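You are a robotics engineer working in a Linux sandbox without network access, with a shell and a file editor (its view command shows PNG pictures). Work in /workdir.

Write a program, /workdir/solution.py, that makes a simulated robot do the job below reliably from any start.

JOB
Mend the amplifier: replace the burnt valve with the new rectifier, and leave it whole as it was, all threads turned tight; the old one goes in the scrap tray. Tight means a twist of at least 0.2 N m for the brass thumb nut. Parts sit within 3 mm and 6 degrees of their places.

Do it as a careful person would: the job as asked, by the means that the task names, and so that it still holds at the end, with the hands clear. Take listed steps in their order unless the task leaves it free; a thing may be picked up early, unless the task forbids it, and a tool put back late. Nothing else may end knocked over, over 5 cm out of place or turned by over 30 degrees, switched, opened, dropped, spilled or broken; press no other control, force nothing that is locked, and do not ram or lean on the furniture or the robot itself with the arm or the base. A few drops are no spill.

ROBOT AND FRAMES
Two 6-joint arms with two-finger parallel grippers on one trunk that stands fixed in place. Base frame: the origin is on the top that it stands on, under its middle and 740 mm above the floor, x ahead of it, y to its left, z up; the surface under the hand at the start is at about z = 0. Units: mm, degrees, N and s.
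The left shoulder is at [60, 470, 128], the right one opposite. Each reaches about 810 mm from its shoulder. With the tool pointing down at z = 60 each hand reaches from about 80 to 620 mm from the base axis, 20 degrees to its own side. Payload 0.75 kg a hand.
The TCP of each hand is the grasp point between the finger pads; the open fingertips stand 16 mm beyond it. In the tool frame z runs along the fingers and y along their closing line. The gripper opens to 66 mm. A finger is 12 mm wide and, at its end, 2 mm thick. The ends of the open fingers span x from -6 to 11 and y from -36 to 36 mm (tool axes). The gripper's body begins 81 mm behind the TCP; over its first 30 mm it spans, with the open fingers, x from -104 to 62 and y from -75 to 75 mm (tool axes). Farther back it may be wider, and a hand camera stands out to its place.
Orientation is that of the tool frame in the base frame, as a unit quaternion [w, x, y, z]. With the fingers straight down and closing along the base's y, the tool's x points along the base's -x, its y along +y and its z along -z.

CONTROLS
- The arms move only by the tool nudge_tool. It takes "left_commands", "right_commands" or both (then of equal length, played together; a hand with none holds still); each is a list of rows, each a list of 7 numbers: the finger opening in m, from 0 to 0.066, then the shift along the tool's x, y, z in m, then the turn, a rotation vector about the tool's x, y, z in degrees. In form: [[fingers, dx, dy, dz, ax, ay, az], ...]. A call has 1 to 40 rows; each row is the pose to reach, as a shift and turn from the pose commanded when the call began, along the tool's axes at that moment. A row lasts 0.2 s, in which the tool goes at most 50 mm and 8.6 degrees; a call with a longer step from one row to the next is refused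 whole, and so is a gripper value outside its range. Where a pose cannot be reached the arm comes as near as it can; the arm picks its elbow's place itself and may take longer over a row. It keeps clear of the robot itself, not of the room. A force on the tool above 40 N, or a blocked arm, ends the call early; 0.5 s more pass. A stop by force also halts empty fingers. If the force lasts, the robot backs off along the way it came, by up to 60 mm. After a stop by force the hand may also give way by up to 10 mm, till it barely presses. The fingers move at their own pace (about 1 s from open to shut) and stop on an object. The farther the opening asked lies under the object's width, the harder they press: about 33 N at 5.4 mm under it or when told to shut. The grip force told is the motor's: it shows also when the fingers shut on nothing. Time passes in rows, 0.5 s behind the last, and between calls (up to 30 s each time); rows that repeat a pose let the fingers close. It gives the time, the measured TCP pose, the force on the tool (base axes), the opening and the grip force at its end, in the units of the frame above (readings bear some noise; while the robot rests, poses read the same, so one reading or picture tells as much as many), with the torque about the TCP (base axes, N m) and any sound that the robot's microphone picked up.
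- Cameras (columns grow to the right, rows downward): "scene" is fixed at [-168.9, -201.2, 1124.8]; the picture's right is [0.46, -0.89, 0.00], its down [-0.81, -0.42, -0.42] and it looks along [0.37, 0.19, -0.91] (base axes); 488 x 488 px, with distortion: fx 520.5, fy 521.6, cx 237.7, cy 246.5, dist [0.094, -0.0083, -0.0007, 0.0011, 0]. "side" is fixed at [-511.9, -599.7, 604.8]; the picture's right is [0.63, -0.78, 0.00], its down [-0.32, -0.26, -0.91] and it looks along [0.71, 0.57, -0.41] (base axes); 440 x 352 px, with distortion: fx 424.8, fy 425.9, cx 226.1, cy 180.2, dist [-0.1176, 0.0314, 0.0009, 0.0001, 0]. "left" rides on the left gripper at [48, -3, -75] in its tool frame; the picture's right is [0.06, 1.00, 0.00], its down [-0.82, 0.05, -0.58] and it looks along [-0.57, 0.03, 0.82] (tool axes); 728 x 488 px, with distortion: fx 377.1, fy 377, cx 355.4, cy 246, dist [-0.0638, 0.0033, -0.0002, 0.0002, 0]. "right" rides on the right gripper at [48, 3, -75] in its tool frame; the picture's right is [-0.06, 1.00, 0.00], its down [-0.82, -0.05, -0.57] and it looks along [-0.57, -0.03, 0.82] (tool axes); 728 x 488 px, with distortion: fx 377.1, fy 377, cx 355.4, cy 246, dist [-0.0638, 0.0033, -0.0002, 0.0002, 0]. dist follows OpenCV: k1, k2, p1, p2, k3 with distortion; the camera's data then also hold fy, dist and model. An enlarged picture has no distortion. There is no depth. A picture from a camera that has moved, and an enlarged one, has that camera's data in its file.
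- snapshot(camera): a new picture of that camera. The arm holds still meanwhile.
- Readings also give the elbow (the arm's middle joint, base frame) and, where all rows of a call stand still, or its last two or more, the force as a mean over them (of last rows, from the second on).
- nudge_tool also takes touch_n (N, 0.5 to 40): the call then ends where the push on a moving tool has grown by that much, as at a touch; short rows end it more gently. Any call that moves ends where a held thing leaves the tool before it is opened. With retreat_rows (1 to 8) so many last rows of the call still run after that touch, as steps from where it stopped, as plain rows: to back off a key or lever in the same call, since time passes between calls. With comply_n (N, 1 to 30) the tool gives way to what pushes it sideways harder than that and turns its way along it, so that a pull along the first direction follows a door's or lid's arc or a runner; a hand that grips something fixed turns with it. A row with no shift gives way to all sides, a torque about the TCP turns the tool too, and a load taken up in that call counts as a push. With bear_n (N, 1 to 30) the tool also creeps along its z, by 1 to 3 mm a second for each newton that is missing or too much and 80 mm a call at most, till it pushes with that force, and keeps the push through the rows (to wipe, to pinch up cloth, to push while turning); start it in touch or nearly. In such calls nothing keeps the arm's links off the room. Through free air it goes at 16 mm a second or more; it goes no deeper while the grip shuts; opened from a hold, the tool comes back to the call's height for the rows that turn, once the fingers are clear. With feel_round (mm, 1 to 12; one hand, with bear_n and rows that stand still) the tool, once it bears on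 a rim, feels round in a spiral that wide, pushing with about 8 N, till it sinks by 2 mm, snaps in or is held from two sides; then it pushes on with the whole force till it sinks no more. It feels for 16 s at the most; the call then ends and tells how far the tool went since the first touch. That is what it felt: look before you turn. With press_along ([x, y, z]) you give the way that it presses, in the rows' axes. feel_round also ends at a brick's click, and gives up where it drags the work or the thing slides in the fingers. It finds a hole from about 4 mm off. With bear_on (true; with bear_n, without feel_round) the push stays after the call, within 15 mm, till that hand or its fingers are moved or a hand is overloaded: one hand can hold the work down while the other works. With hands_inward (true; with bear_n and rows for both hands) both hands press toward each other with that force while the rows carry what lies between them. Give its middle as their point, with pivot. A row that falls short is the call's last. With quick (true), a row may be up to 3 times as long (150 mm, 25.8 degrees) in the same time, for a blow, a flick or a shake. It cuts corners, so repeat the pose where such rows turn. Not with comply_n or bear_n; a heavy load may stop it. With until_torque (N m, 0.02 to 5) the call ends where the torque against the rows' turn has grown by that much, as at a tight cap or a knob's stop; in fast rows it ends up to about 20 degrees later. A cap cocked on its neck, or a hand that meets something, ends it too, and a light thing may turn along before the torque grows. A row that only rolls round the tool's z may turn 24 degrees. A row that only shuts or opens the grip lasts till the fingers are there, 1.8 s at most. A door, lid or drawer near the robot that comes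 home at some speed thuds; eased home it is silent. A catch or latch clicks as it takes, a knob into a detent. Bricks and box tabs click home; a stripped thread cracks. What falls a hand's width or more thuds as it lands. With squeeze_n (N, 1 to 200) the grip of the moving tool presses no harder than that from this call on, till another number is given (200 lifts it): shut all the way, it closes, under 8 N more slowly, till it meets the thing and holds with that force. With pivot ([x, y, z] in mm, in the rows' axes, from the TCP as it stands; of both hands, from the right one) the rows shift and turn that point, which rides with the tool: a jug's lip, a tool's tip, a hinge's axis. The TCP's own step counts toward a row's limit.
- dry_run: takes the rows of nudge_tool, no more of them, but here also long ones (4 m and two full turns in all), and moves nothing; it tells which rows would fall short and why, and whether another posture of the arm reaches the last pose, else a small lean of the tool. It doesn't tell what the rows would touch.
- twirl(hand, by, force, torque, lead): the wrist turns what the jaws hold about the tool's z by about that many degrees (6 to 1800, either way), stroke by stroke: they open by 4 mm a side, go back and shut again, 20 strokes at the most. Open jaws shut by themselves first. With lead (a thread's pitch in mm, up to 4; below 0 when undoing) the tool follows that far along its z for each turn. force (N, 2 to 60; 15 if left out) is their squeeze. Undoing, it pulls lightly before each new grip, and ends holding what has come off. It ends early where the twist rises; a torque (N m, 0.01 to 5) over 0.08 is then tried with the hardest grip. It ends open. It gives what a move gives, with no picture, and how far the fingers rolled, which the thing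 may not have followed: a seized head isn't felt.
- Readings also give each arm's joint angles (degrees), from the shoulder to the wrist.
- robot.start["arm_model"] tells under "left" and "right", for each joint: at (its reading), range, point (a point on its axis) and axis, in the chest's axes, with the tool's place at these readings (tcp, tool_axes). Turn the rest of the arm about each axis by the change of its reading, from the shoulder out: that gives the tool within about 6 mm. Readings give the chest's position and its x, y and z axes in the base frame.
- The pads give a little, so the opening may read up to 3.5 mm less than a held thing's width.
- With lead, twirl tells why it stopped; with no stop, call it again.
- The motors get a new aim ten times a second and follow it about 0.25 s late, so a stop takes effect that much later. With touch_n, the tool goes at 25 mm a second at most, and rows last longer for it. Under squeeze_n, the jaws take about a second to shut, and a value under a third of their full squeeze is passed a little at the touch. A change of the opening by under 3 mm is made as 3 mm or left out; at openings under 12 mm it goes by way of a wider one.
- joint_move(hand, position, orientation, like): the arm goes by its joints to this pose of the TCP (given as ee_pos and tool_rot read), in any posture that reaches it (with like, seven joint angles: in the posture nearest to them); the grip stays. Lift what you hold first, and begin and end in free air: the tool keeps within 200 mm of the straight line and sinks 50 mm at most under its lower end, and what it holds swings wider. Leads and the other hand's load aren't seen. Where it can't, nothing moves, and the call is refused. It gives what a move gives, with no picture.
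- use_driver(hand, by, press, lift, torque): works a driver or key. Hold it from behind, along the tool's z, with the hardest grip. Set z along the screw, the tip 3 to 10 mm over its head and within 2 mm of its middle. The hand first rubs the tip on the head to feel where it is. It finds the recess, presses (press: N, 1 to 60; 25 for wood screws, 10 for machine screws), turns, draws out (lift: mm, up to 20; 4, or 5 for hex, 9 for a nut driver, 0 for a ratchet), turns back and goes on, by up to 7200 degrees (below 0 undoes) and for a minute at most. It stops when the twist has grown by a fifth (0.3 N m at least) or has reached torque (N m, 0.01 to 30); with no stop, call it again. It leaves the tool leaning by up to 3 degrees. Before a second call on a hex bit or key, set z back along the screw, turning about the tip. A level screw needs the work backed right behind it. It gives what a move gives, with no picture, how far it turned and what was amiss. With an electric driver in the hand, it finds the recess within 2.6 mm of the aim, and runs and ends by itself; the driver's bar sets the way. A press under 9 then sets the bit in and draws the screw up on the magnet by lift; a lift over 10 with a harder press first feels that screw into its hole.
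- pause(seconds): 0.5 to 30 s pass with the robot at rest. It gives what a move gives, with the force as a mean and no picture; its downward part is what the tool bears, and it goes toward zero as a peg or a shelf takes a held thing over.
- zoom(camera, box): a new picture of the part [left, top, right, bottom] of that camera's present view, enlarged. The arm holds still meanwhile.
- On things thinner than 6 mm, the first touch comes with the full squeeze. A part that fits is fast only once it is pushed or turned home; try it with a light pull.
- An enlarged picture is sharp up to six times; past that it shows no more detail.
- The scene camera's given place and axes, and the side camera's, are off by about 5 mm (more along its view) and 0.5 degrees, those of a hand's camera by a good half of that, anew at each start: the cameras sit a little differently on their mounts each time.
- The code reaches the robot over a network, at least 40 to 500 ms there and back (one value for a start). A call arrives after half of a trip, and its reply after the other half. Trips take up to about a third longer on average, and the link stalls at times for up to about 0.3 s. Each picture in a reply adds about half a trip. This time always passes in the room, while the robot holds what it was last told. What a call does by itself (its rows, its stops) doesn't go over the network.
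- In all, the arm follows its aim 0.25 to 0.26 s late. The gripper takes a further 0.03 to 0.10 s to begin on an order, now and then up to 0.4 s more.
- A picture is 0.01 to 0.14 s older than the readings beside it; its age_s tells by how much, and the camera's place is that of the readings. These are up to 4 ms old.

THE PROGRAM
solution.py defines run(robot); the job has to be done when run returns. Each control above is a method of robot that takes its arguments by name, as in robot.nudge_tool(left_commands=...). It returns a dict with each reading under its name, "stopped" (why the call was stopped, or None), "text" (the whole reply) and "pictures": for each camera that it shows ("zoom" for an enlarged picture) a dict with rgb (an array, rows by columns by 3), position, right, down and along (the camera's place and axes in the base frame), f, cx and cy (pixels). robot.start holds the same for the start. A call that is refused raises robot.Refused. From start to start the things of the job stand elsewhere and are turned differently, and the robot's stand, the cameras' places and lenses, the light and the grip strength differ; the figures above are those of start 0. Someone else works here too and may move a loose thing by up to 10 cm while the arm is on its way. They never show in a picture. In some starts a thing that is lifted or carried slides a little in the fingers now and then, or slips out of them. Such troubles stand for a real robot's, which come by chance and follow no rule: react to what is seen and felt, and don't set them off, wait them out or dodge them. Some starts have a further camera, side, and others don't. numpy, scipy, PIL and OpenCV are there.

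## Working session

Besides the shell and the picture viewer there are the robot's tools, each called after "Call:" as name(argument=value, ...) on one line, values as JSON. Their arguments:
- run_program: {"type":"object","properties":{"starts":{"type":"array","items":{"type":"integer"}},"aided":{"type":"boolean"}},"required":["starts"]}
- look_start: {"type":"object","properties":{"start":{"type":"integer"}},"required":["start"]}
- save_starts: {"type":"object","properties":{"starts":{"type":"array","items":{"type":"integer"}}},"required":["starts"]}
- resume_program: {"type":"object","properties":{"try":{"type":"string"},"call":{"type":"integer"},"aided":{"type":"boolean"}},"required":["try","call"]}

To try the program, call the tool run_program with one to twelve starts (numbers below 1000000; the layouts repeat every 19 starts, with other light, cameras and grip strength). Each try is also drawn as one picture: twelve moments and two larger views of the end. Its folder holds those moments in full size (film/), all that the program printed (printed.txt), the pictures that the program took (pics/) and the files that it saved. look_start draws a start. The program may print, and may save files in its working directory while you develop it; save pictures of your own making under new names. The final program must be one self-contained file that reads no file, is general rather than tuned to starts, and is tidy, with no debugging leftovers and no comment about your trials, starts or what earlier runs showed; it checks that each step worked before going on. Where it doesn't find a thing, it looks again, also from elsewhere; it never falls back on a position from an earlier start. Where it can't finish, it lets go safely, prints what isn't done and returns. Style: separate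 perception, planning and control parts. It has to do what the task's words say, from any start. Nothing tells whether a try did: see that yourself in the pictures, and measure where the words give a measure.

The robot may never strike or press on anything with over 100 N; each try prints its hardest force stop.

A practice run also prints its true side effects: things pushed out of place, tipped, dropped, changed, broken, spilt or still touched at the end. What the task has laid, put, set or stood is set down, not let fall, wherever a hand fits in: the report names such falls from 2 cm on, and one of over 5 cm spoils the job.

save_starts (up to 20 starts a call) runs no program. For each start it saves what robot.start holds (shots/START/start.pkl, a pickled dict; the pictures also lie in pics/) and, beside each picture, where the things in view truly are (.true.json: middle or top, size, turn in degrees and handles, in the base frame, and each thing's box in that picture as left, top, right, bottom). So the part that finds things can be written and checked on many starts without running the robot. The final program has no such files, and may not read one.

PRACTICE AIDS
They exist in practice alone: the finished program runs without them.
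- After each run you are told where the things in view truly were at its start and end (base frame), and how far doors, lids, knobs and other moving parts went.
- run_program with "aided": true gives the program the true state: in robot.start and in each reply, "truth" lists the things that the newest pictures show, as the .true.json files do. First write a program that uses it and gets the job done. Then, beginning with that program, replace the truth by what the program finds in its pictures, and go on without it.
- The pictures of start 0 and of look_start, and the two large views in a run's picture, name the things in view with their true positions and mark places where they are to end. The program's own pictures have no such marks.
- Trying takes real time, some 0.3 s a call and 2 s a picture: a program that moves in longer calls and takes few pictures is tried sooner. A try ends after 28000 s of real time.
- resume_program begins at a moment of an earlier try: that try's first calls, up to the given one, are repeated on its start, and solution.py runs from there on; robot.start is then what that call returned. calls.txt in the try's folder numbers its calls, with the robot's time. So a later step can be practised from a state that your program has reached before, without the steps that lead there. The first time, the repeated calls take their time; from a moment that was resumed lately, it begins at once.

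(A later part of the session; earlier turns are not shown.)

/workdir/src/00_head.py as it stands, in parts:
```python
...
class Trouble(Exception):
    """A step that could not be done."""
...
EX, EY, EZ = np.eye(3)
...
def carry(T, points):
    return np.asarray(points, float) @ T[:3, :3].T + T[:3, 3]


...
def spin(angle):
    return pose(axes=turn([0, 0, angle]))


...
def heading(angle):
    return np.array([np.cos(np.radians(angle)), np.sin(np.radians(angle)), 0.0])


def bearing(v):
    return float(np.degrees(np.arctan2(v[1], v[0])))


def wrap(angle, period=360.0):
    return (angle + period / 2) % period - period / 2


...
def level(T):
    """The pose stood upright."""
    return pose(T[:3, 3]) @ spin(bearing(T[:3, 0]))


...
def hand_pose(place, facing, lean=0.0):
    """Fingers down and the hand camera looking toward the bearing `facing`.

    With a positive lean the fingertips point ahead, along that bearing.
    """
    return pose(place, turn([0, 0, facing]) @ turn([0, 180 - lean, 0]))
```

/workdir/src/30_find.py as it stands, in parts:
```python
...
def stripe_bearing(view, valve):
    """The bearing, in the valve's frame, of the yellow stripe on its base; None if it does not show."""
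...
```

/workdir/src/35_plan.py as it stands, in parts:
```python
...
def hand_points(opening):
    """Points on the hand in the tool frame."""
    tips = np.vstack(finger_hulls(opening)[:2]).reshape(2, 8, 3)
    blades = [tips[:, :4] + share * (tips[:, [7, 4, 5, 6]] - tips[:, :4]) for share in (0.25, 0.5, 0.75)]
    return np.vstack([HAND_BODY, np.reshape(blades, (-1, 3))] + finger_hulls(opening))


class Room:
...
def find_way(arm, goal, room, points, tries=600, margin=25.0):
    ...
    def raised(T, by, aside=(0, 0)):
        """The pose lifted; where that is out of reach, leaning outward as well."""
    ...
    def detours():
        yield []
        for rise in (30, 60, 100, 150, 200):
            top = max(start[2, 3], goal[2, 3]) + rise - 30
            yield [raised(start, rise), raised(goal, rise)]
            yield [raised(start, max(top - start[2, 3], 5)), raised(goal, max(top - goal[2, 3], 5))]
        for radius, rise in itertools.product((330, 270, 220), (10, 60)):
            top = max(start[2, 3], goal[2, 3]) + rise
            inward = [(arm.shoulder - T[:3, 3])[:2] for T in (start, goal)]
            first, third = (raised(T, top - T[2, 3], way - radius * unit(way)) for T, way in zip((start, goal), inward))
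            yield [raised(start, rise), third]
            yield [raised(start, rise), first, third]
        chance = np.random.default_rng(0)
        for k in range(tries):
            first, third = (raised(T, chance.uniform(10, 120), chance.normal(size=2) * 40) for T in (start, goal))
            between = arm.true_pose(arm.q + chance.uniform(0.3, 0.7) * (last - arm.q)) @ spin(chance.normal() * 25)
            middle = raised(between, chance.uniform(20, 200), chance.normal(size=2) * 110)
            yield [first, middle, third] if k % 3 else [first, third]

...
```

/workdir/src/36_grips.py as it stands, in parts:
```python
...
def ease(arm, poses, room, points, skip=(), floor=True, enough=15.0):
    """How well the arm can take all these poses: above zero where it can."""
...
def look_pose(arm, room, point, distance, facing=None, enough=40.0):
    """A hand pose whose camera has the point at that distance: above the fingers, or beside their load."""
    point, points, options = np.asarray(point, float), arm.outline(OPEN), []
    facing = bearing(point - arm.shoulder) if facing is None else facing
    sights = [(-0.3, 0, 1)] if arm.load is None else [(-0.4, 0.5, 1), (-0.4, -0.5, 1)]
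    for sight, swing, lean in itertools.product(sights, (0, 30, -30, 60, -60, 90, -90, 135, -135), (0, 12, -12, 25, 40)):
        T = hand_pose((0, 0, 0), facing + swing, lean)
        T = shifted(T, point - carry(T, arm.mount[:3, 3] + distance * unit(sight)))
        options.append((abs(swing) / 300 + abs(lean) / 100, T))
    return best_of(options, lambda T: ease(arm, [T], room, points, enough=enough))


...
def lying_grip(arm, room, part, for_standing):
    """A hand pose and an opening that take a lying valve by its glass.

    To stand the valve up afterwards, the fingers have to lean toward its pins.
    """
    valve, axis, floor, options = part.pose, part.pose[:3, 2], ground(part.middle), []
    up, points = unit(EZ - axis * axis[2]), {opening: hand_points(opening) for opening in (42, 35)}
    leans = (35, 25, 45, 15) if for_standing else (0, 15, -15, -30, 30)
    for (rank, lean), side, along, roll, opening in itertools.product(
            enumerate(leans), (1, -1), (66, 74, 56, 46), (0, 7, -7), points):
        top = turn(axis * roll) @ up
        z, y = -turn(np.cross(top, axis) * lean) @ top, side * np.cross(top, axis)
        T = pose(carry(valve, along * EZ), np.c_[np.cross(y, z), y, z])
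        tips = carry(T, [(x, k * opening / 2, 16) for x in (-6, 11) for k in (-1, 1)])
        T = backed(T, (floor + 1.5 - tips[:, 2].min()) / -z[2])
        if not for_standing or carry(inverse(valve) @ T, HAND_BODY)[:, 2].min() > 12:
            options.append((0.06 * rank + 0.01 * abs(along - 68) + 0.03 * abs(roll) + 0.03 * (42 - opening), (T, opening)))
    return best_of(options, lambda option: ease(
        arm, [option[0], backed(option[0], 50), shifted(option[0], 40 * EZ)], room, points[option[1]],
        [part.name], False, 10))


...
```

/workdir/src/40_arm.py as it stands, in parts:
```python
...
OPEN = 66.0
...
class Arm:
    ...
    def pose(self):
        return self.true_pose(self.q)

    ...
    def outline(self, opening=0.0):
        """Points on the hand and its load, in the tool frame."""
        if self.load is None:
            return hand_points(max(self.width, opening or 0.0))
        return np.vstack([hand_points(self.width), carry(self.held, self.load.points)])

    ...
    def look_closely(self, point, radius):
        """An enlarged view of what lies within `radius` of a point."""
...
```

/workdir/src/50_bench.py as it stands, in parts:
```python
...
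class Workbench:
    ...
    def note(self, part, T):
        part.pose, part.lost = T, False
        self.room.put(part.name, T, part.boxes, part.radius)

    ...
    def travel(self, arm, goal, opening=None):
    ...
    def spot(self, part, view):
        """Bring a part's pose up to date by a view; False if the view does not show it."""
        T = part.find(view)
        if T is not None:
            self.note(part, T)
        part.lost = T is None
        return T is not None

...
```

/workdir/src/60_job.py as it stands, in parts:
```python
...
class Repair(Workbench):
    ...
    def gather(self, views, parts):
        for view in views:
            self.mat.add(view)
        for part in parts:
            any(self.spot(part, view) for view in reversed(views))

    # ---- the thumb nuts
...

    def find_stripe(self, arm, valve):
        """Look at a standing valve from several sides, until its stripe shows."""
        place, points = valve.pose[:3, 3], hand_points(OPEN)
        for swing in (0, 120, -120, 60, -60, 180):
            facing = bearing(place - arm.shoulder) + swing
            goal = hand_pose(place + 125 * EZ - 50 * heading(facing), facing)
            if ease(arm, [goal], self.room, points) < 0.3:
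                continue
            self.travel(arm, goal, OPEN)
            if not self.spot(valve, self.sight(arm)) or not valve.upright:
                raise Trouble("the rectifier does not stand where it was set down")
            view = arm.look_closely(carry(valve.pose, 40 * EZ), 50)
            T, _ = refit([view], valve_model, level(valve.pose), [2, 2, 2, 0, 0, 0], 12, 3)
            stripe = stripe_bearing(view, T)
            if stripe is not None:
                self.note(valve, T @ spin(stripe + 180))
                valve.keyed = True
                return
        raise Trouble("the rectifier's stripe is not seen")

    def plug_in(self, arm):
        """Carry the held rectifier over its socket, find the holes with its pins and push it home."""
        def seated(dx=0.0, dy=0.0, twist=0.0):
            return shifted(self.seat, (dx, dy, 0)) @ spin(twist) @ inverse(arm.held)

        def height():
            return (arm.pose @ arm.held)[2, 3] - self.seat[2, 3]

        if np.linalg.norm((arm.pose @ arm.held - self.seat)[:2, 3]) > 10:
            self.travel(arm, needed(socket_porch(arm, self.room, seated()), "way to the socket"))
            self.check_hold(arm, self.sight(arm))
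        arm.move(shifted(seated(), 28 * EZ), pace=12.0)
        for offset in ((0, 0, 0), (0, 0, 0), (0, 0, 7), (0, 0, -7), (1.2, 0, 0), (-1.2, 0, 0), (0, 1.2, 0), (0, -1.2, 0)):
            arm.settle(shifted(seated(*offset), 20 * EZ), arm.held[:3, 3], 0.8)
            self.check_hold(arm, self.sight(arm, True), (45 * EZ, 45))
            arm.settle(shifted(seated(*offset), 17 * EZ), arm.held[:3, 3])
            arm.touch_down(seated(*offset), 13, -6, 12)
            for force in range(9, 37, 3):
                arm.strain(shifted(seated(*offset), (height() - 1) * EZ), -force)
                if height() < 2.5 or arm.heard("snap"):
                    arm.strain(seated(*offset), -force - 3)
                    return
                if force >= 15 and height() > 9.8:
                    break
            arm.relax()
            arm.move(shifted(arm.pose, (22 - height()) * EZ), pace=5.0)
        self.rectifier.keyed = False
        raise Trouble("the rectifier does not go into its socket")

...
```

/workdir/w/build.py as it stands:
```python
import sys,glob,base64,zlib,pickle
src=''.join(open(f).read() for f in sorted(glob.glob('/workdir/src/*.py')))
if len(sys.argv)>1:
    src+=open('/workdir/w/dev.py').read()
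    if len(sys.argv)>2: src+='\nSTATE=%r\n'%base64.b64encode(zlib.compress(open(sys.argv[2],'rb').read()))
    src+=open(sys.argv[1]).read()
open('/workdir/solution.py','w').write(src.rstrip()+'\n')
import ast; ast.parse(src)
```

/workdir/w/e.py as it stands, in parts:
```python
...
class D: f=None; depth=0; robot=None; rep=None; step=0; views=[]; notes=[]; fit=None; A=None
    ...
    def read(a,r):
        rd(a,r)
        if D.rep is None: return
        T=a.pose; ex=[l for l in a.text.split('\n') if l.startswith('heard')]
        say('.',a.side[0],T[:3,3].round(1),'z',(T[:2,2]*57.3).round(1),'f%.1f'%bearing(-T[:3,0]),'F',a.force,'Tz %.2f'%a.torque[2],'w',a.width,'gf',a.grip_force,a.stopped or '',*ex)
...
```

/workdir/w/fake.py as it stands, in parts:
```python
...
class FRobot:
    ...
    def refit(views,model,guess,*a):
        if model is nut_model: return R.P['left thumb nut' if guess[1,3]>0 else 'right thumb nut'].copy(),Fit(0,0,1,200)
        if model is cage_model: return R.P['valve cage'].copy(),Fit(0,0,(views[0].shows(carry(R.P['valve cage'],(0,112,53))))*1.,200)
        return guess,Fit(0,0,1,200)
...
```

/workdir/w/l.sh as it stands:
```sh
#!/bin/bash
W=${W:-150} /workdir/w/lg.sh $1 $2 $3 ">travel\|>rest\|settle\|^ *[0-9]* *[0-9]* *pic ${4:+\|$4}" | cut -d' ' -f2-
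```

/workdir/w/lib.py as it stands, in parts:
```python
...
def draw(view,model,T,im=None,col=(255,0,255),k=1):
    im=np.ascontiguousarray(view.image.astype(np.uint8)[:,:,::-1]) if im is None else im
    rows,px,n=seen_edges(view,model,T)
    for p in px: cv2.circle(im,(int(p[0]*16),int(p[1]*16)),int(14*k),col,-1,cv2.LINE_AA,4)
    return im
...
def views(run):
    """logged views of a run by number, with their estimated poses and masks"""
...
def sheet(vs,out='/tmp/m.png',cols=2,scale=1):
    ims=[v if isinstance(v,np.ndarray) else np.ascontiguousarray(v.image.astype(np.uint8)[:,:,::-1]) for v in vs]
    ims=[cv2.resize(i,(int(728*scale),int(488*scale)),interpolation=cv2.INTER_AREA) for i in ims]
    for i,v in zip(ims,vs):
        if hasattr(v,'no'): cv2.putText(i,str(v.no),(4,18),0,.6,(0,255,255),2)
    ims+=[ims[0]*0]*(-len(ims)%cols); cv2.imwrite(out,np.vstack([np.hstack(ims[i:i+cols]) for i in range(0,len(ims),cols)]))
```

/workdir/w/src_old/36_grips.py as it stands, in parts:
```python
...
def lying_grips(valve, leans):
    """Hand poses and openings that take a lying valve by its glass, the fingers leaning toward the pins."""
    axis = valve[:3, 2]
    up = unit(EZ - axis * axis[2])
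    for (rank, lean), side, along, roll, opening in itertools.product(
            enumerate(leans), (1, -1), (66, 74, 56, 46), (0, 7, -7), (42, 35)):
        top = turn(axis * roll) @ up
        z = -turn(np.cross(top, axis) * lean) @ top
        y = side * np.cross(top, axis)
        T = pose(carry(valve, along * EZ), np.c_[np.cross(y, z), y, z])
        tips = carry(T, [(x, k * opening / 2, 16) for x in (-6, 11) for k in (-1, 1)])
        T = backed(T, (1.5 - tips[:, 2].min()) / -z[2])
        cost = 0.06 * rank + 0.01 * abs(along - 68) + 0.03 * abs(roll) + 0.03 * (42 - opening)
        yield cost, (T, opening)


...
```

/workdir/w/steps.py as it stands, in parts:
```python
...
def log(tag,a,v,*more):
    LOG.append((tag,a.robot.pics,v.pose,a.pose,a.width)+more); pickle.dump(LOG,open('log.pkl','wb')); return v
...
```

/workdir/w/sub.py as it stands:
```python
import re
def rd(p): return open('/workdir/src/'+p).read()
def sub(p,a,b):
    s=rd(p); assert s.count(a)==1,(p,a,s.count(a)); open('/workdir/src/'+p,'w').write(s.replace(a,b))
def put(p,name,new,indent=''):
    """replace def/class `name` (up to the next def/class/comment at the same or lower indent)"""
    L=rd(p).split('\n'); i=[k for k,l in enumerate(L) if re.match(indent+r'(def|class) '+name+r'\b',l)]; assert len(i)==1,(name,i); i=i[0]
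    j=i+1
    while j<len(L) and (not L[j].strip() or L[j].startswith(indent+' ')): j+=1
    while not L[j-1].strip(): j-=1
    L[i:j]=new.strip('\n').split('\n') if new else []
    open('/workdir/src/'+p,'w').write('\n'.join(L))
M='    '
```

```bash
cd /workdir && cat > /tmp/ed.py <<'EOF'
exec(open('/workdir/w/sub.py').read())
sub('35_plan.py','''            yield [raised(start, rise), third]
            yield [raised(start, rise), first, third]
''','''            up, down = raised(start, rise), raised(goal, rise)
            yield from ([up, third], [first, down], [up, first, third], [first, third, down])
''')
sub('36_grips.py','''    for sight, swing, lean in itertools.product(sights, (0, 30, -30, 60, -60, 90, -90, 135, -135), (0, 12, -12, 25, 40)):
''','''    swings, leans = (0, 30, -30, 60, -60, 90, -90, 135, -135), (0, 12, -12, 25, 40)
    for sight, swing, lean in itertools.product(sights, swings, leans):
''')
sub('36_grips.py','''            options.append((0.06 * rank + 0.01 * abs(along - 68) + 0.03 * abs(roll) + 0.03 * (42 - opening), (T, opening)))
''','''            cost = 0.06 * rank + 0.01 * abs(along - 68) + 0.03 * abs(roll) + 0.03 * (42 - opening)
            options.append((cost, (T, opening)))
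''')
sub('60_job.py','''        for offset in ((0, 0, 0), (0, 0, 0), (0, 0, 7), (0, 0, -7), (1.2, 0, 0), (-1.2, 0, 0), (0, 1.2, 0), (0, -1.2, 0)):
''','''        for offset in [(0, 0, twist) for twist in (0, 0, 7, -7)] + [1.2 * heading(a) for a in (0, 180, 90, -90)]:
''')
sub('60_job.py','''            any(self.spot(part, view) for view in reversed(views))
''','''            for view in reversed(views):
                if self.spot(part, view):
                    break
''')
EOF
python3 /tmp/ed.py; export OMP_NUM_THREADS=1; (timeout 3000 python3 w/fake.py 1 0 2 3 4 5 6 7 8 > /tmp/f1.txt 2>&1 & timeout 3000 python3 w/fake.py 9 10 11 12 13 14 15 16 17 18 > /tmp/f2.txt 2>&1 &) ; bash w/l.sh 025_start58 330 402 | cut -c1-200 | grep -v "^ *[0-9]* *[0-9]* *\(pic\|fits\|sight\|>settle\|=settle\)" | awk 'NR<90'
```

```text
330 833 . l [0.2 2. 140.5] z [0.2 -2.7] f-59.8 F [0.4 0.1 1.2] Tz -0.05 w 26.6 gf 30.2 
331 834 . l [0.4 1.6 140.4] z [0.2 -2.8] f-59.8 F [-0.3 -0.5 1.7] Tz 0.07 w 26.6 gf 30.5 
332 835 . l [0.8 1.7 140.3] z [0.2 -2.8] f-59.9 F [-0.7 0.5 2.4] Tz 0.08 w 26.6 gf 30.4 
333 836 . l [2. 1.9 140.1] z [0.6 -2.8] f-60.0 F [-0.7 -0.2 1.7] Tz 0.06 w 26.6 gf 29.8 
333 836 >touch_down L T([0.9 1.3 122.8] b119.8 z[0.3 -2.8 -1.]) 13 -6 12
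334 837 . l [0.7 -0.2 138.7] z [0.2 -3.3] f-60.5 F [-1.2 -2.3 2.5] Tz 0.08 w 26.6 gf 30.7 
335 838 . l [0.1 0.7 134.5] z [0.6 -2.9] f-60.0 F [1.4 -0.3 5.8] Tz -0.09 w 26.6 gf 30.5 
336 839 . l [0.1 0.6 134.5] z [0.6 -3.] f-60.2 F [-1.1 -4. 11.2] Tz -0.07 w 26.4 gf 29.9 
336 839 =touch_down -> 11.64 
336 839 >strain L T([0.9 1.3 133.5] b119.8 z[0.3 -2.8 -1.]) -9
337 840 . l [0.1 0.5 134.5] z [0.5 -3.1] f-60.2 F [1.3 -5.2 11.8] Tz -0.17 w 26.4 gf 30.6 
337 840 >strain L T([0.9 1.3 133.5] b119.8 z[0.3 -2.8 -1.]) -12
338 841 . l [-0.3 1.6 134.2] z [0.4 -2.8] f-60.2 F [1.4 -1.6 10.9] Tz -0.17 w 26.4 gf 30.9 
338 841 >strain L T([0.9 1.3 133.2] b119.8 z[0.3 -2.8 -1.]) -15
339 842 . l [-0.3 1.6 134.2] z [0.4 -2.8] f-60.2 F [1.3 -4. 16.4] Tz -0.17 w 26.4 gf 30.9 
340 843 . l [-0.2 1.8 134.5] z [0.4 -2.7] f-60.2 F [0.1 5.3 -2.2] Tz -0.06 w 26.4 gf 30.7 
341 844 . l [-0.3 2.8 140.9] z [0.3 -2.1] f-60.1 F [-0.7 -0.3 -5.6] Tz 0.00 w 26.4 gf 30.4 
342 845 . l [-0.2 1.4 142.2] z [0.4 -2.5] f-60.1 F [0. -0.6 -3.7] Tz -0.08 w 26.4 gf 30.5 
343 846 . l [-1.7 1.1 142.3] z [0. -2.6] f-60.1 F [-0.6 0.1 -2.8] Tz 0.02 w 26.4 gf 30.2 
344 846 >check_hold L pic51 ([0. 0. 45.],45)
345 846 =check_hold -> True held T([2.2 1.3 70.9] b119.8 z[-2.9 -1.4 -1.]) at T([-2.2 -0.5 71.5] b0.0 z[0.3 -0.5 1.]) 
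346 848 . l [-1.9 0. 139.6] z [0.1 -3.5] f-60.0 F [0.2 -8.3 0.2] Tz 0.04 w 26.4 gf 30.8 
347 850 . l [-0.8 3.1 138.8] z [0.4 -2.8] f-60.2 F [1.1 -5.5 -0.1] Tz -0.06 w 26.4 gf 30.8 
348 850 . l [-1.9 2.5 139.1] z [0.1 -3.] f-59.9 F [0.8 -3. -0.9] Tz -0.07 w 26.4 gf 30.2 
349 852 . l [-1.6 -0.4 139.1] z [0.2 -3.8] f-59.9 F [1.8 -8.1 0.] Tz 0.03 w 26.4 gf 30.6 
350 852 . l [-0.5 1.9 138.8] z [0.5 -3.2] f-60.0 F [0.8 -7.8 0.5] Tz -0.07 w 26.4 gf 30.1 
351 854 . l [-1.8 1.6 138.8] z [0.2 -3.3] f-59.8 F [1.2 -5.5 0.1] Tz -0.02 w 26.4 gf 30.3 
352 855 . l [-1.7 2.5 139.] z [0.1 -3.1] f-59.8 F [0.2 -3.5 -0.6] Tz 0.01 w 26.4 gf 30.5 
352 855 >touch_down L T([-1.5 1.4 122.9] b119.9 z[0.2 -3.2 -1.]) 13 -6 12
353 855 . l [-1.9 1.1 137.5] z [0.1 -3.6] f-59.9 F [-0.1 -1.6 2.3] Tz 0.09 w 26.4 gf 30.4 
354 856 . l [-0.9 1. 135.1] z [0.6 -3.6] f-60.2 F [0.7 -1.6 2.8] Tz 0.11 w 26.4 gf 30.5 
355 857 . l [-0.4 1.3 134.4] z [0.5 -3.5] f-60.4 F [-0.2 -1. 8.6] Tz 0.00 w 26.4 gf 30.5 
355 857 =touch_down -> 11.48 
355 857 >strain L T([-1.5 1.4 133.4] b119.9 z[0.2 -3.2 -1.]) -9
356 858 . l [-0.4 1.3 134.4] z [0.5 -3.5] f-60.3 F [0.7 1.6 7.2] Tz -0.19 w 26.4 gf 30.2 
356 858 >strain L T([-1.5 1.4 133.4] b119.9 z[0.2 -3.2 -1.]) -12
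357 859 . l [-0.5 1.3 134.4] z [0.4 -3.5] f-60.3 F [1.1 2.5 10.8] Tz -0.06 w 26.4 gf 30.4 
357 859 >strain L T([-1.5 1.4 133.4] b119.9 z[0.2 -3.2 -1.]) -15
358 860 . l [-0.5 1.7 134.2] z [0.1 -3.1] f-60.1 F [0.8 0.7 13.4] Tz -0.10 w 26.4 gf 30.3 
359 861 . l [-0.3 1.8 134.3] z [0.1 -3.1] f-60.2 F [0.9 2.7 0.8] Tz -0.13 w 26.4 gf 30.3 
360 862 . l [-0.1 2.1 141.3] z [0.1 -2.5] f-60.1 F [0.4 1.3 -4.8] Tz -0.04 w 26.4 gf 30.5 
361 862 >check_hold L pic53 ([0. 0. 45.],45)
362 862 =check_hold -> True held T([2.8 2. 72.1] b119.8 z[-1.1 -2. -1.]) at T([-0.2 1.6 69.1] b-0.1 z[-1.3 0.6 1.]) 
363 864 . l [-0.8 -0.3 143.3] z [-1.1 -2.3] f-60.3 F [-1.7 8.9 -2.4] Tz 0.06 w 26.4 gf 30.5 
364 865 . l [0.8 -0. 142.7] z [-1.1 -2.3] f-60.3 F [-0.8 0.4 0.9] Tz 0.05 w 26.4 gf 30.5 
365 866 . l [2. 0.8 142.6] z [-1.1 -2.1] f-60.4 F [0. -0.3 0.3] Tz 0.11 w 26.4 gf 30.4 
366 867 . l [2.1 0.8 142.6] z [-1.2 -2.] f-60.4 F [-0.5 0.3 1.6] Tz -0.07 w 26.4 gf 31.0 
367 868 . l [0.9 0.6 142.4] z [-1.5 -2.1] f-60.3 F [-0.5 0.8 0.4] Tz -0.05 w 26.4 gf 30.3 
368 870 . l [1.6 0.7 142.4] z [-1.3 -2.1] f-60.3 F [0.4 3.8 0.6] Tz 0.00 w 26.4 gf 30.6 
369 870 . l [2.1 0.6 141.9] z [-1.2 -2.] f-60.2 F [-0.4 2.6 1.3] Tz -0.08 w 26.4 gf 30.5 
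370 872 . l [0.7 0.3 141.7] z [-1.6 -2.1] f-60.2 F [-0.9 3.9 -0.1] Tz 0.08 w 26.4 gf 30.4 
370 872 >touch_down L T([1.2 0.2 124.2] b119.8 z[-1.1 -2. -1.]) 13 -6 12
371 873 . l [2.5 -1.8 140.2] z [-1.1 -2.5] f-59.5 F [0.8 -1.7 3.] Tz -0.07 w 26.4 gf 30.1 
372 873 . l [2.4 0.1 135.6] z [-1.2 -1.9] f-60.3 F [0.4 -2.4 2.3] Tz 0.05 w 26.4 gf 30.0 
373 874 . l [2.5 -1.1 135.1] z [-0.9 -2.4] f-60.3 F [1.5 -6.9 6.4] Tz -0.10 w 26.6 gf 30.5 
374 875 . l [2.3 -0.7 134.9] z [-0.7 -2.5] f-60.4 F [1.7 -5.7 8.4] Tz -0.12 w 26.4 gf 29.7 
374 875 =touch_down -> 10.78 
374 875 >strain L T([1.2 0.2 133.9] b119.8 z[-1.1 -2. -1.]) -9
375 876 . l [1.4 0.5 134.6] z [-1. -2.3] f-60.4 F [0.1 0.8 7.8] Tz 0.00 w 26.4 gf 29.5 
375 876 >strain L T([1.2 0.2 133.6] b119.8 z[-1.1 -2. -1.]) -12
376 877 . l [1.4 0.5 134.6] z [-1.1 -2.3] f-60.6 F [0. -1.8 11.3] Tz 0.00 w 26.4 gf 29.4 
376 877 >strain L T([1.2 0.2 133.6] b119.8 z[-1.1 -2. -1.]) -15
377 878 . l [1.2 0.5 134.5] z [-1.1 -2.3] f-60.6 F [0.8 -3.4 16.8] Tz -0.11 w 26.4 gf 29.3 
378 879 . l [2. -0. 134.7] z [-0.9 -2.5] f-60.7 F [1.6 -7.2 3.4] Tz -0.02 w 26.4 gf 29.7 
379 880 . l [2. 2.1 141.2] z [-1. -1.9] f-60.7 F [0.3 1.1 -5.6] Tz -0.03 w 26.4 gf 28.8 
380 881 . l [1.7 -0.8 146.] z [-1. -2.4] f-60.2 F [-0.2 8. -3.] Tz -0.07 w 26.4 gf 29.2 
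381 882 . l [1.2 -2.1 147.3] z [-1. -2.4] f-60.1 F [-0.4 9.3 -3.4] Tz -0.06 w 26.4 gf 29.4 
382 882 >check_hold L pic55 ([0. 0. 45.],45)
383 882 =check_hold -> True held T([3.4 1.4 71.9] b119.8 z[-1.5 -1.6 -1.]) at T([-1. -2.4 75.3] b-0.0 z[0.2 0.4 1.]) 
384 885 . l [1.1 -4. 142.2] z [-0.9 -2.4] f-60.1 F [1. -2.2 2.7] Tz -0.02 w 26.4 gf 29.5 
385 886 . l [2.3 -1.7 141.1] z [-0.6 -1.7] f-60.1 F [0.3 0.1 2.1] Tz -0.07 w 26.4 gf 29.4 
386 887 . l [0.8 -2.2 140.3] z [-1. -1.8] f-59.9 F [0.5 1.8 1.5] Tz -0.07 w 26.4 gf 29.1 
387 888 . l [0.9 -2.4 140.1] z [-1. -1.8] f-60.0 F [-0.2 1.4 0.4] Tz 0.10 w 26.4 gf 29.7 
388 889 . l [0.8 -2.4 139.9] z [-1. -1.9] f-60.0 F [-0.3 3. 1.2] Tz 0.08 w 26.4 gf 29.8 
389 890 . l [1.9 -2.7 139.9] z [-0.6 -1.9] f-60.1 F [0.2 1.9 1.] Tz 0.05 w 26.4 gf 30.1 
390 891 . l [1.8 -2.7 139.7] z [-0.6 -1.9] f-60.2 F [0.8 -0.4 0.8] Tz -0.10 w 26.4 gf 30.6 
390 891 >touch_down L T([1.3 -2.3 124.] b119.8 z[-0.7 -2.1 -1.]) 13 -6 12
391 892 . l [2.1 -3.7 137.5] z [-0.6 -2.3] f-60.1 F [1.9 -8.3 1.2] Tz 0.01 w 26.4 gf 29.4 
392 893 . l [0.3 -3.3 136.3] z [-0.9 -2.4] f-60.7 F [1.2 -8.8 2.1] Tz 0.06 w 26.4 gf 29.8 
393 893 . l [0.2 -3.3 136.3] z [-0.9 -2.4] f-60.7 F [-0.2 0. 6.8] Tz -0.10 w 26.4 gf 30.1 
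394 894 . l [0.2 -3.5 136.3] z [-0.9 -2.5] f-60.7 F [0.7 -1.8 10.2] Tz -0.11 w 26.4 gf 29.4 
394 894 =touch_down -> 12.31 
394 894 >strain L T([1.3 -2.3 135.3] b119.8 z[-0.7 -2.1 -1.]) -9
395 895 . l [0.3 -3. 136.3] z [-1. -2.3] f-60.4 F [0.8 2.6 5.4] Tz -0.02 w 26.4 gf 29.9 
395 895 >strain L T([1.3 -2.3 135.3] b119.8 z[-0.7 -2.1 -1.]) -12
396 896 . l [1.4 -1.8 134.7] z [-0.8 -1.8] f-60.4 F [1.5 -2.1 9.2] Tz -0.04 w 26.4 gf 29.8 
396 896 >strain L T([1.3 -2.3 133.7] b119.8 z[-0.7 -2.1 -1.]) -15
397 897 . l [1.4 -1.8 134.6] z [-0.8 -1.8] f-60.4 F [0.9 -3.7 16.2] Tz -0.11 w 26.4 gf 30.7 
398 898 . l [1.6 -1.5 134.7] z [-0.7 -1.8] f-60.7 F [1. -3.3 1.5] Tz 0.10 w 26.4 gf 29.9 
```

```bash
cd /workdir && cat > /tmp/t.py <<'EOF'
exec(open('/workdir/w/lib.py').read())
for run in sys.argv[1:]:
  V=views(run); print(run)
  for l in V.L:
    if l['load']=='rectifier' and l['f']>450:
        t=l['truth']; A=np.r_[np.array(t['amplifier chassis']['centre'][:2])-[40,0],0]; r=t['rectifier']; T=l['hand']@l['held']
        print(' ',l['no'],l['call'],'true',np.array(r['centre'])-A,r['yaw'],r['tilt'],'est',carry(T,47*EZ).round(1),round(bearing(T[:3,0]),1),(T[:2,2]*57.3).round(1))
EOF
OMP_NUM_THREADS=1 python3 /tmp/t.py 025_start58 025_start59 025_start62 025_start71 025_start63 025_start57 025_start61; grep -n "RECOVER\|stripe_bearing\|>plug_in\|snap\|=spot  rectifier\|>grasp L rect" runs/025_start58/log.txt | cut -c1-220
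```

```text
025_start58
  42 243 true [ -1.  -1. 113.] -82.0 1 est [ -0.7  -1.4 114.2] 0.1 [-0.5 -0.2]
  44 263 true [ -1.   0. 118.] -83.0 2 est [ -0.3  -0.  118.8] -0.0 [ 0.7 -2.2]
  46 286 true [  0.   0. 123.] -77.0 1 est [  0.2  -0.3 123.1] 7.0 [-0.4 -0.2]
  48 305 true [ -1.  -1. 120.] -91.0 1 est [ -0.4  -1.2 119.9] -7.1 [-0.4  0. ]
  50 325 true [  1.   0. 119.] -84.0 1 est [  0.7  -0.1 119.8] -0.2 [-0.3  0.9]
  52 345 true [ -2.   0. 118.] -85.0 0 est [ -2.1  -0.7 118.4] 0.0 [ 0.1 -0.7]
  54 362 true [ -2.   3. 116.] -86.0 2 est [ -1.3   2.  115.5] -0.1 [-0.9  0.2]
  56 383 true [ -1.  -1. 122.] -87.0 1 est [ -0.8  -2.  121.8] -0.0 [0.2 0.2]
  66 449 true [ -2.   0. 117.] -91.0 1 est [ -1.8  -0.2 117.5] -0.2 [-0.5  0.2]
025_start59
  46 269 true [  0.   0. 116.] -92.0 1 est [ -0.   -0.7 115.7] -0.3 [-0.  -0.3]
025_start62
  42 272 true [  1.  -2. 111.] -91.0 4 est [  1.1  -2.  117.9] 0.2 [0.1 0.4]
  44 293 true [ -2.   2. 113.] -90.0 1 est [ -1.1   1.6 113.3] -0.1 [ 0.8 -1.1]
025_start71
  46 284 true [ -1.   1. 116.] -90.0 0 est [ -1.    0.4 116.9] 0.1 [ 0.3 -0.3]
025_start63
  45 269 true [  0.   2. 120.] -90.0 1 est [  0.1   0.6 119.6] 0.2 [0.2 0.1]
025_start57
  42 266 true [ -1.   0. 115.] -91.0 0 est [ -0.2  -0.5 114.8] -0.0 [ 0.1 -0.7]
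025_start61
  42 236 true [ -1.   1. 117.] -91.0 1 est [ -1.1   0.7 117.7] -0.2 [0. 0.]
  44 255 true [ -2.   1. 123.] -91.0 2 est [ -1.9   0.  122.2] -0.3 [-0.7  0.9]
64:  19    52 =spot  rectifier pic9 -> False  cpu5
66:  19    52 =spot  rectifier pic8 -> True mid [-145.1  105.4    6.4] true [-141.  111.   14.] yaw 85.0 tilt 93 cpu6
410: 188   653   =spot  rectifier pic29 -> False mid [-145.1  105.4    6.4] true [-141.  111.   14.] yaw 85.0 tilt 93 
420: 191   664    =spot  rectifier pic30 -> True mid [-140.9  109.5   10.2] true [-141.  111.   14.] yaw 85.0 tilt 93 
428: 194   675   =spot  rectifier pic31 -> True mid [-140.7  110.6   13.5] true [-141.  111.   14.] yaw 85.0 tilt 93 
472: 214   706   =spot  rectifier pic34 -> True mid [-247.6  110.2   46.6] true [-249.  111.   47.] yaw -21.0 tilt 0 
481: 217   712  =spot  rectifier pic35 -> True mid [-249.3  110.4   47.2] true [-249.  111.   47.] yaw -21.0 tilt 0 
484: 218   712  =stripe_bearing pic36 T([-248.7  110.8    1.4] b101.2 z[-0. -0.  1.]) -> None  
489: 220   717  =spot  rectifier pic37 -> True mid [-249.   110.6   49. ] true [-249.  111.   47.] yaw -21.0 tilt 0 
492: 221   717  =stripe_bearing pic38 T([-249.1  110.7    2.5] b101.2 z[ 0. -0.  1.]) -> 140.27  
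501: 223   720   =spot  rectifier pic39 -> True mid [-248.9  111.1   50.1] true [-249.  111.   47.] yaw -21.0 tilt 0 
518: 231   730 >plug_in  L
798: 399   900 RECOVER 399: the rectifier does not go into its socket @put_rectifier_in>plug_in
832: 417   928   =spot  rectifier pic58 -> True mid [-221.6   84.4   48.2] true [-223.   85.   47.] yaw -54.0 tilt 0 
840: 419   933  =spot  rectifier pic59 -> True mid [-222.3   84.7   46.5] true [-223.   85.   47.] yaw -54.0 tilt 0 
843: 420   933  =stripe_bearing pic60 T([-222.1   84.8    0.2] b35.0 z[ 0. -0.  1.]) -> None  
848: 422   938  =spot  rectifier pic61 -> True mid [-219.8   85.    47.2] true [-223.   85.   47.] yaw -54.0 tilt 0 
851: 423   938  =stripe_bearing pic62 T([-220.7   85.     0.8] b35.0 z[ 0. -0.  1.]) -> -178.85  
860: 425   941   =spot  rectifier pic63 -> True mid [-221.7   84.6   48.5] true [-223.   85.   47.] yaw -54.0 tilt 0 
881: 437   956 >plug_in  L
928: 463   989   . l [  0.9  -0.4 121.4] z [-2.6 -0.8] f-59.6 F [ 0.5 -1.  17.9] Tz 0.16 w 26.4 gf 32.3  heard: snap
942: 470   999 =spot  rectifier pic67 -> True mid [ 0.6 -0.2 99. ] true [ 0.  0. 99.] yaw -90.0 tilt 0 
996: 489  1033 RECOVER 489: the valve cage has slipped out of the fingers @put_cage_on>travel>follow>send>command
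```

```bash
cd /workdir && cat > /tmp/t.py <<'EOF'
exec(open('/workdir/w/lib.py').read())
import re
ims=[]
for run in sorted(glob.glob('/workdir/runs/02[345]_*')):
  name=run.split('/')[-1]; txt=open(run+'/log.txt').read()
  it=re.findall(r'=stripe_bearing pic(\d+) T\(\[(.*?)\] b(\S+) .*?-> (\S+)',txt)
  if not it: continue
  V=views(name)
  for no,p,b,r in it:
    v=V[int(no)]; t=v.l['truth']['rectifier']; T=pose(np.array(p.split(),float))@spin(float(b)); true=t['yaw']+90+180
    rel=wrap(true-bearing(v.eye-T[:3,3]))
    if r!='None' or abs(rel)<70: print(name,no,'rel %.0f'%rel,r if r=='None' else 'err %.1f'%wrap(float(b)+float(r)-true))
    if name=='025_start58' and r!='None': ims.append(draw(v,valve_model,T,k=1.5))
sheet(ims,cols=2,scale=.7)
EOF
OMP_NUM_THREADS=1 python3 /tmp/t.py; cut -c1-200 /tmp/f1.txt /tmp/f2.txt | cut -d' ' -f1-3
```

```text
024_start38 38 rel 42 err 1.1
024_start38 52 rel -44 err -0.0
024_start45 39 rel 41 err 0.2
024_start45 47 rel 67 err -7.1
025_start57 38 rel 42 err 1.1
025_start58 38 rel 72 err -7.5
025_start58 62 rel 33 err 0.1
025_start59 42 rel 38 err 0.9
025_start61 38 rel 43 err 1.4
025_start62 38 rel 40 err 0.6
025_start63 41 rel 36 err 1.9
025_start71 38 rel -66 None
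025_start71 42 rel 54 err 1.9
```

View /tmp/m.png

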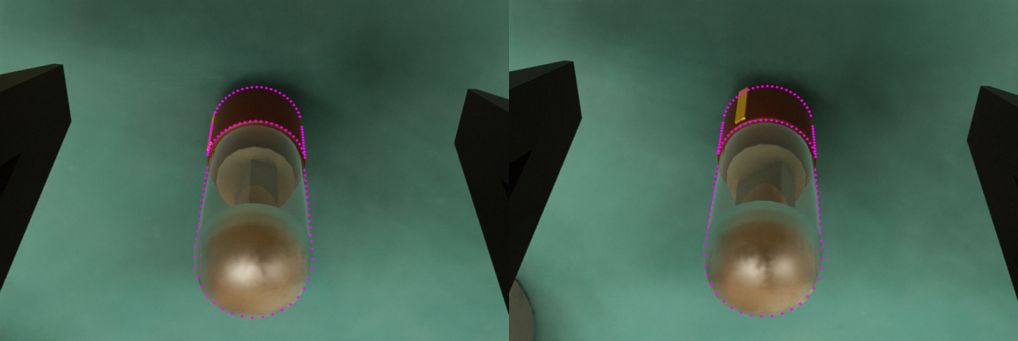

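```bash
cd /workdir && cat > /tmp/ed.py <<'EOF'
exec(open('/workdir/w/sub.py').read())
put('60_job.py','find_stripe','''
    def find_stripe(self, arm, valve):
        """Look at a standing valve from several sides, until its stripe shows well away from its outline."""
        place, points = valve.pose[:3, 3], hand_points(OPEN)
        facings = [bearing(place - arm.shoulder) + swing for swing in (0, 120, -120, 60, -60, 180)]
        while facings:
            facing = facings.pop(0)
            goal = hand_pose(place + 125 * EZ - 50 * heading(facing), facing)
            if ease(arm, [goal], self.room, points) < 0.3:
                continue
            self.travel(arm, goal, OPEN)
            if not self.spot(valve, self.sight(arm)) or not valve.upright:
                raise Trouble("the rectifier does not stand where it was set down")
            view = arm.look_closely(carry(valve.pose, 40 * EZ), 50)
            T, _ = refit([view], valve_model, level(valve.pose), [2, 2, 2, 0, 0, 0], 12, 3)
            stripe = stripe_bearing(view, T)
            if stripe is not None:
                aside, again = wrap(bearing(T[:3, 0]) + stripe + 180 - facing), valve.keyed
                self.note(valve, T @ spin(stripe + 180))
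                valve.keyed = True
                facings = [] if abs(aside) < 48 or again else [facing + share * aside for share in (0.7, 0.4)]
        if not valve.keyed:
            raise Trouble("the rectifier's stripe is not seen")
''',M)
EOF
python3 /tmp/ed.py; sleep 420; cut -c1-20 /tmp/f1.txt /tmp/f2.txt; grep -h "TROUBLE\|HIT" /tmp/f1.txt /tmp/f2.txt | sed 's/[0-9]:[0-9]*c[^ ]* //g' | cut -c1-300
```

```text
1 None OK 0:2c/0p/6s
0 None OK 0:2c/0p/3s
2 None OK 0:2c/0p/6s
3 None OK 0:2c/0p/6s
4 None OK 0:2c/0p/3s
5 None OK 0:2c/0p/6s
6 None OK 0:2c/0p/6s
7 None OK 0:2c/0p/6s
    HIT (173, 'left'
    HIT (174, 'left'
8 None OK 0:2c/0p/6s
9 None OK 0:2c/0p/6s
10 None OK 0:2c/0p/4
11 None OK 0:2c/0p/4
12 None OK 0:2c/0p/6
13 None OK 0:2c/0p/6
14 None OK 0:2c/0p/4
15 None OK 0:2c/0p/6
16 None OK 0:2c/0p/4
17 None OK 0:2c/0p/4
    HIT (173, 'left', 'load', ['plate1']) [ -0. 345.  18.]
    HIT (174, 'left', 'load', ['plate1']) [ -0. 345.  28.]
```

```bash
cd /workdir && python3 w/build.py w/e.py
```

```text
(no output)
```

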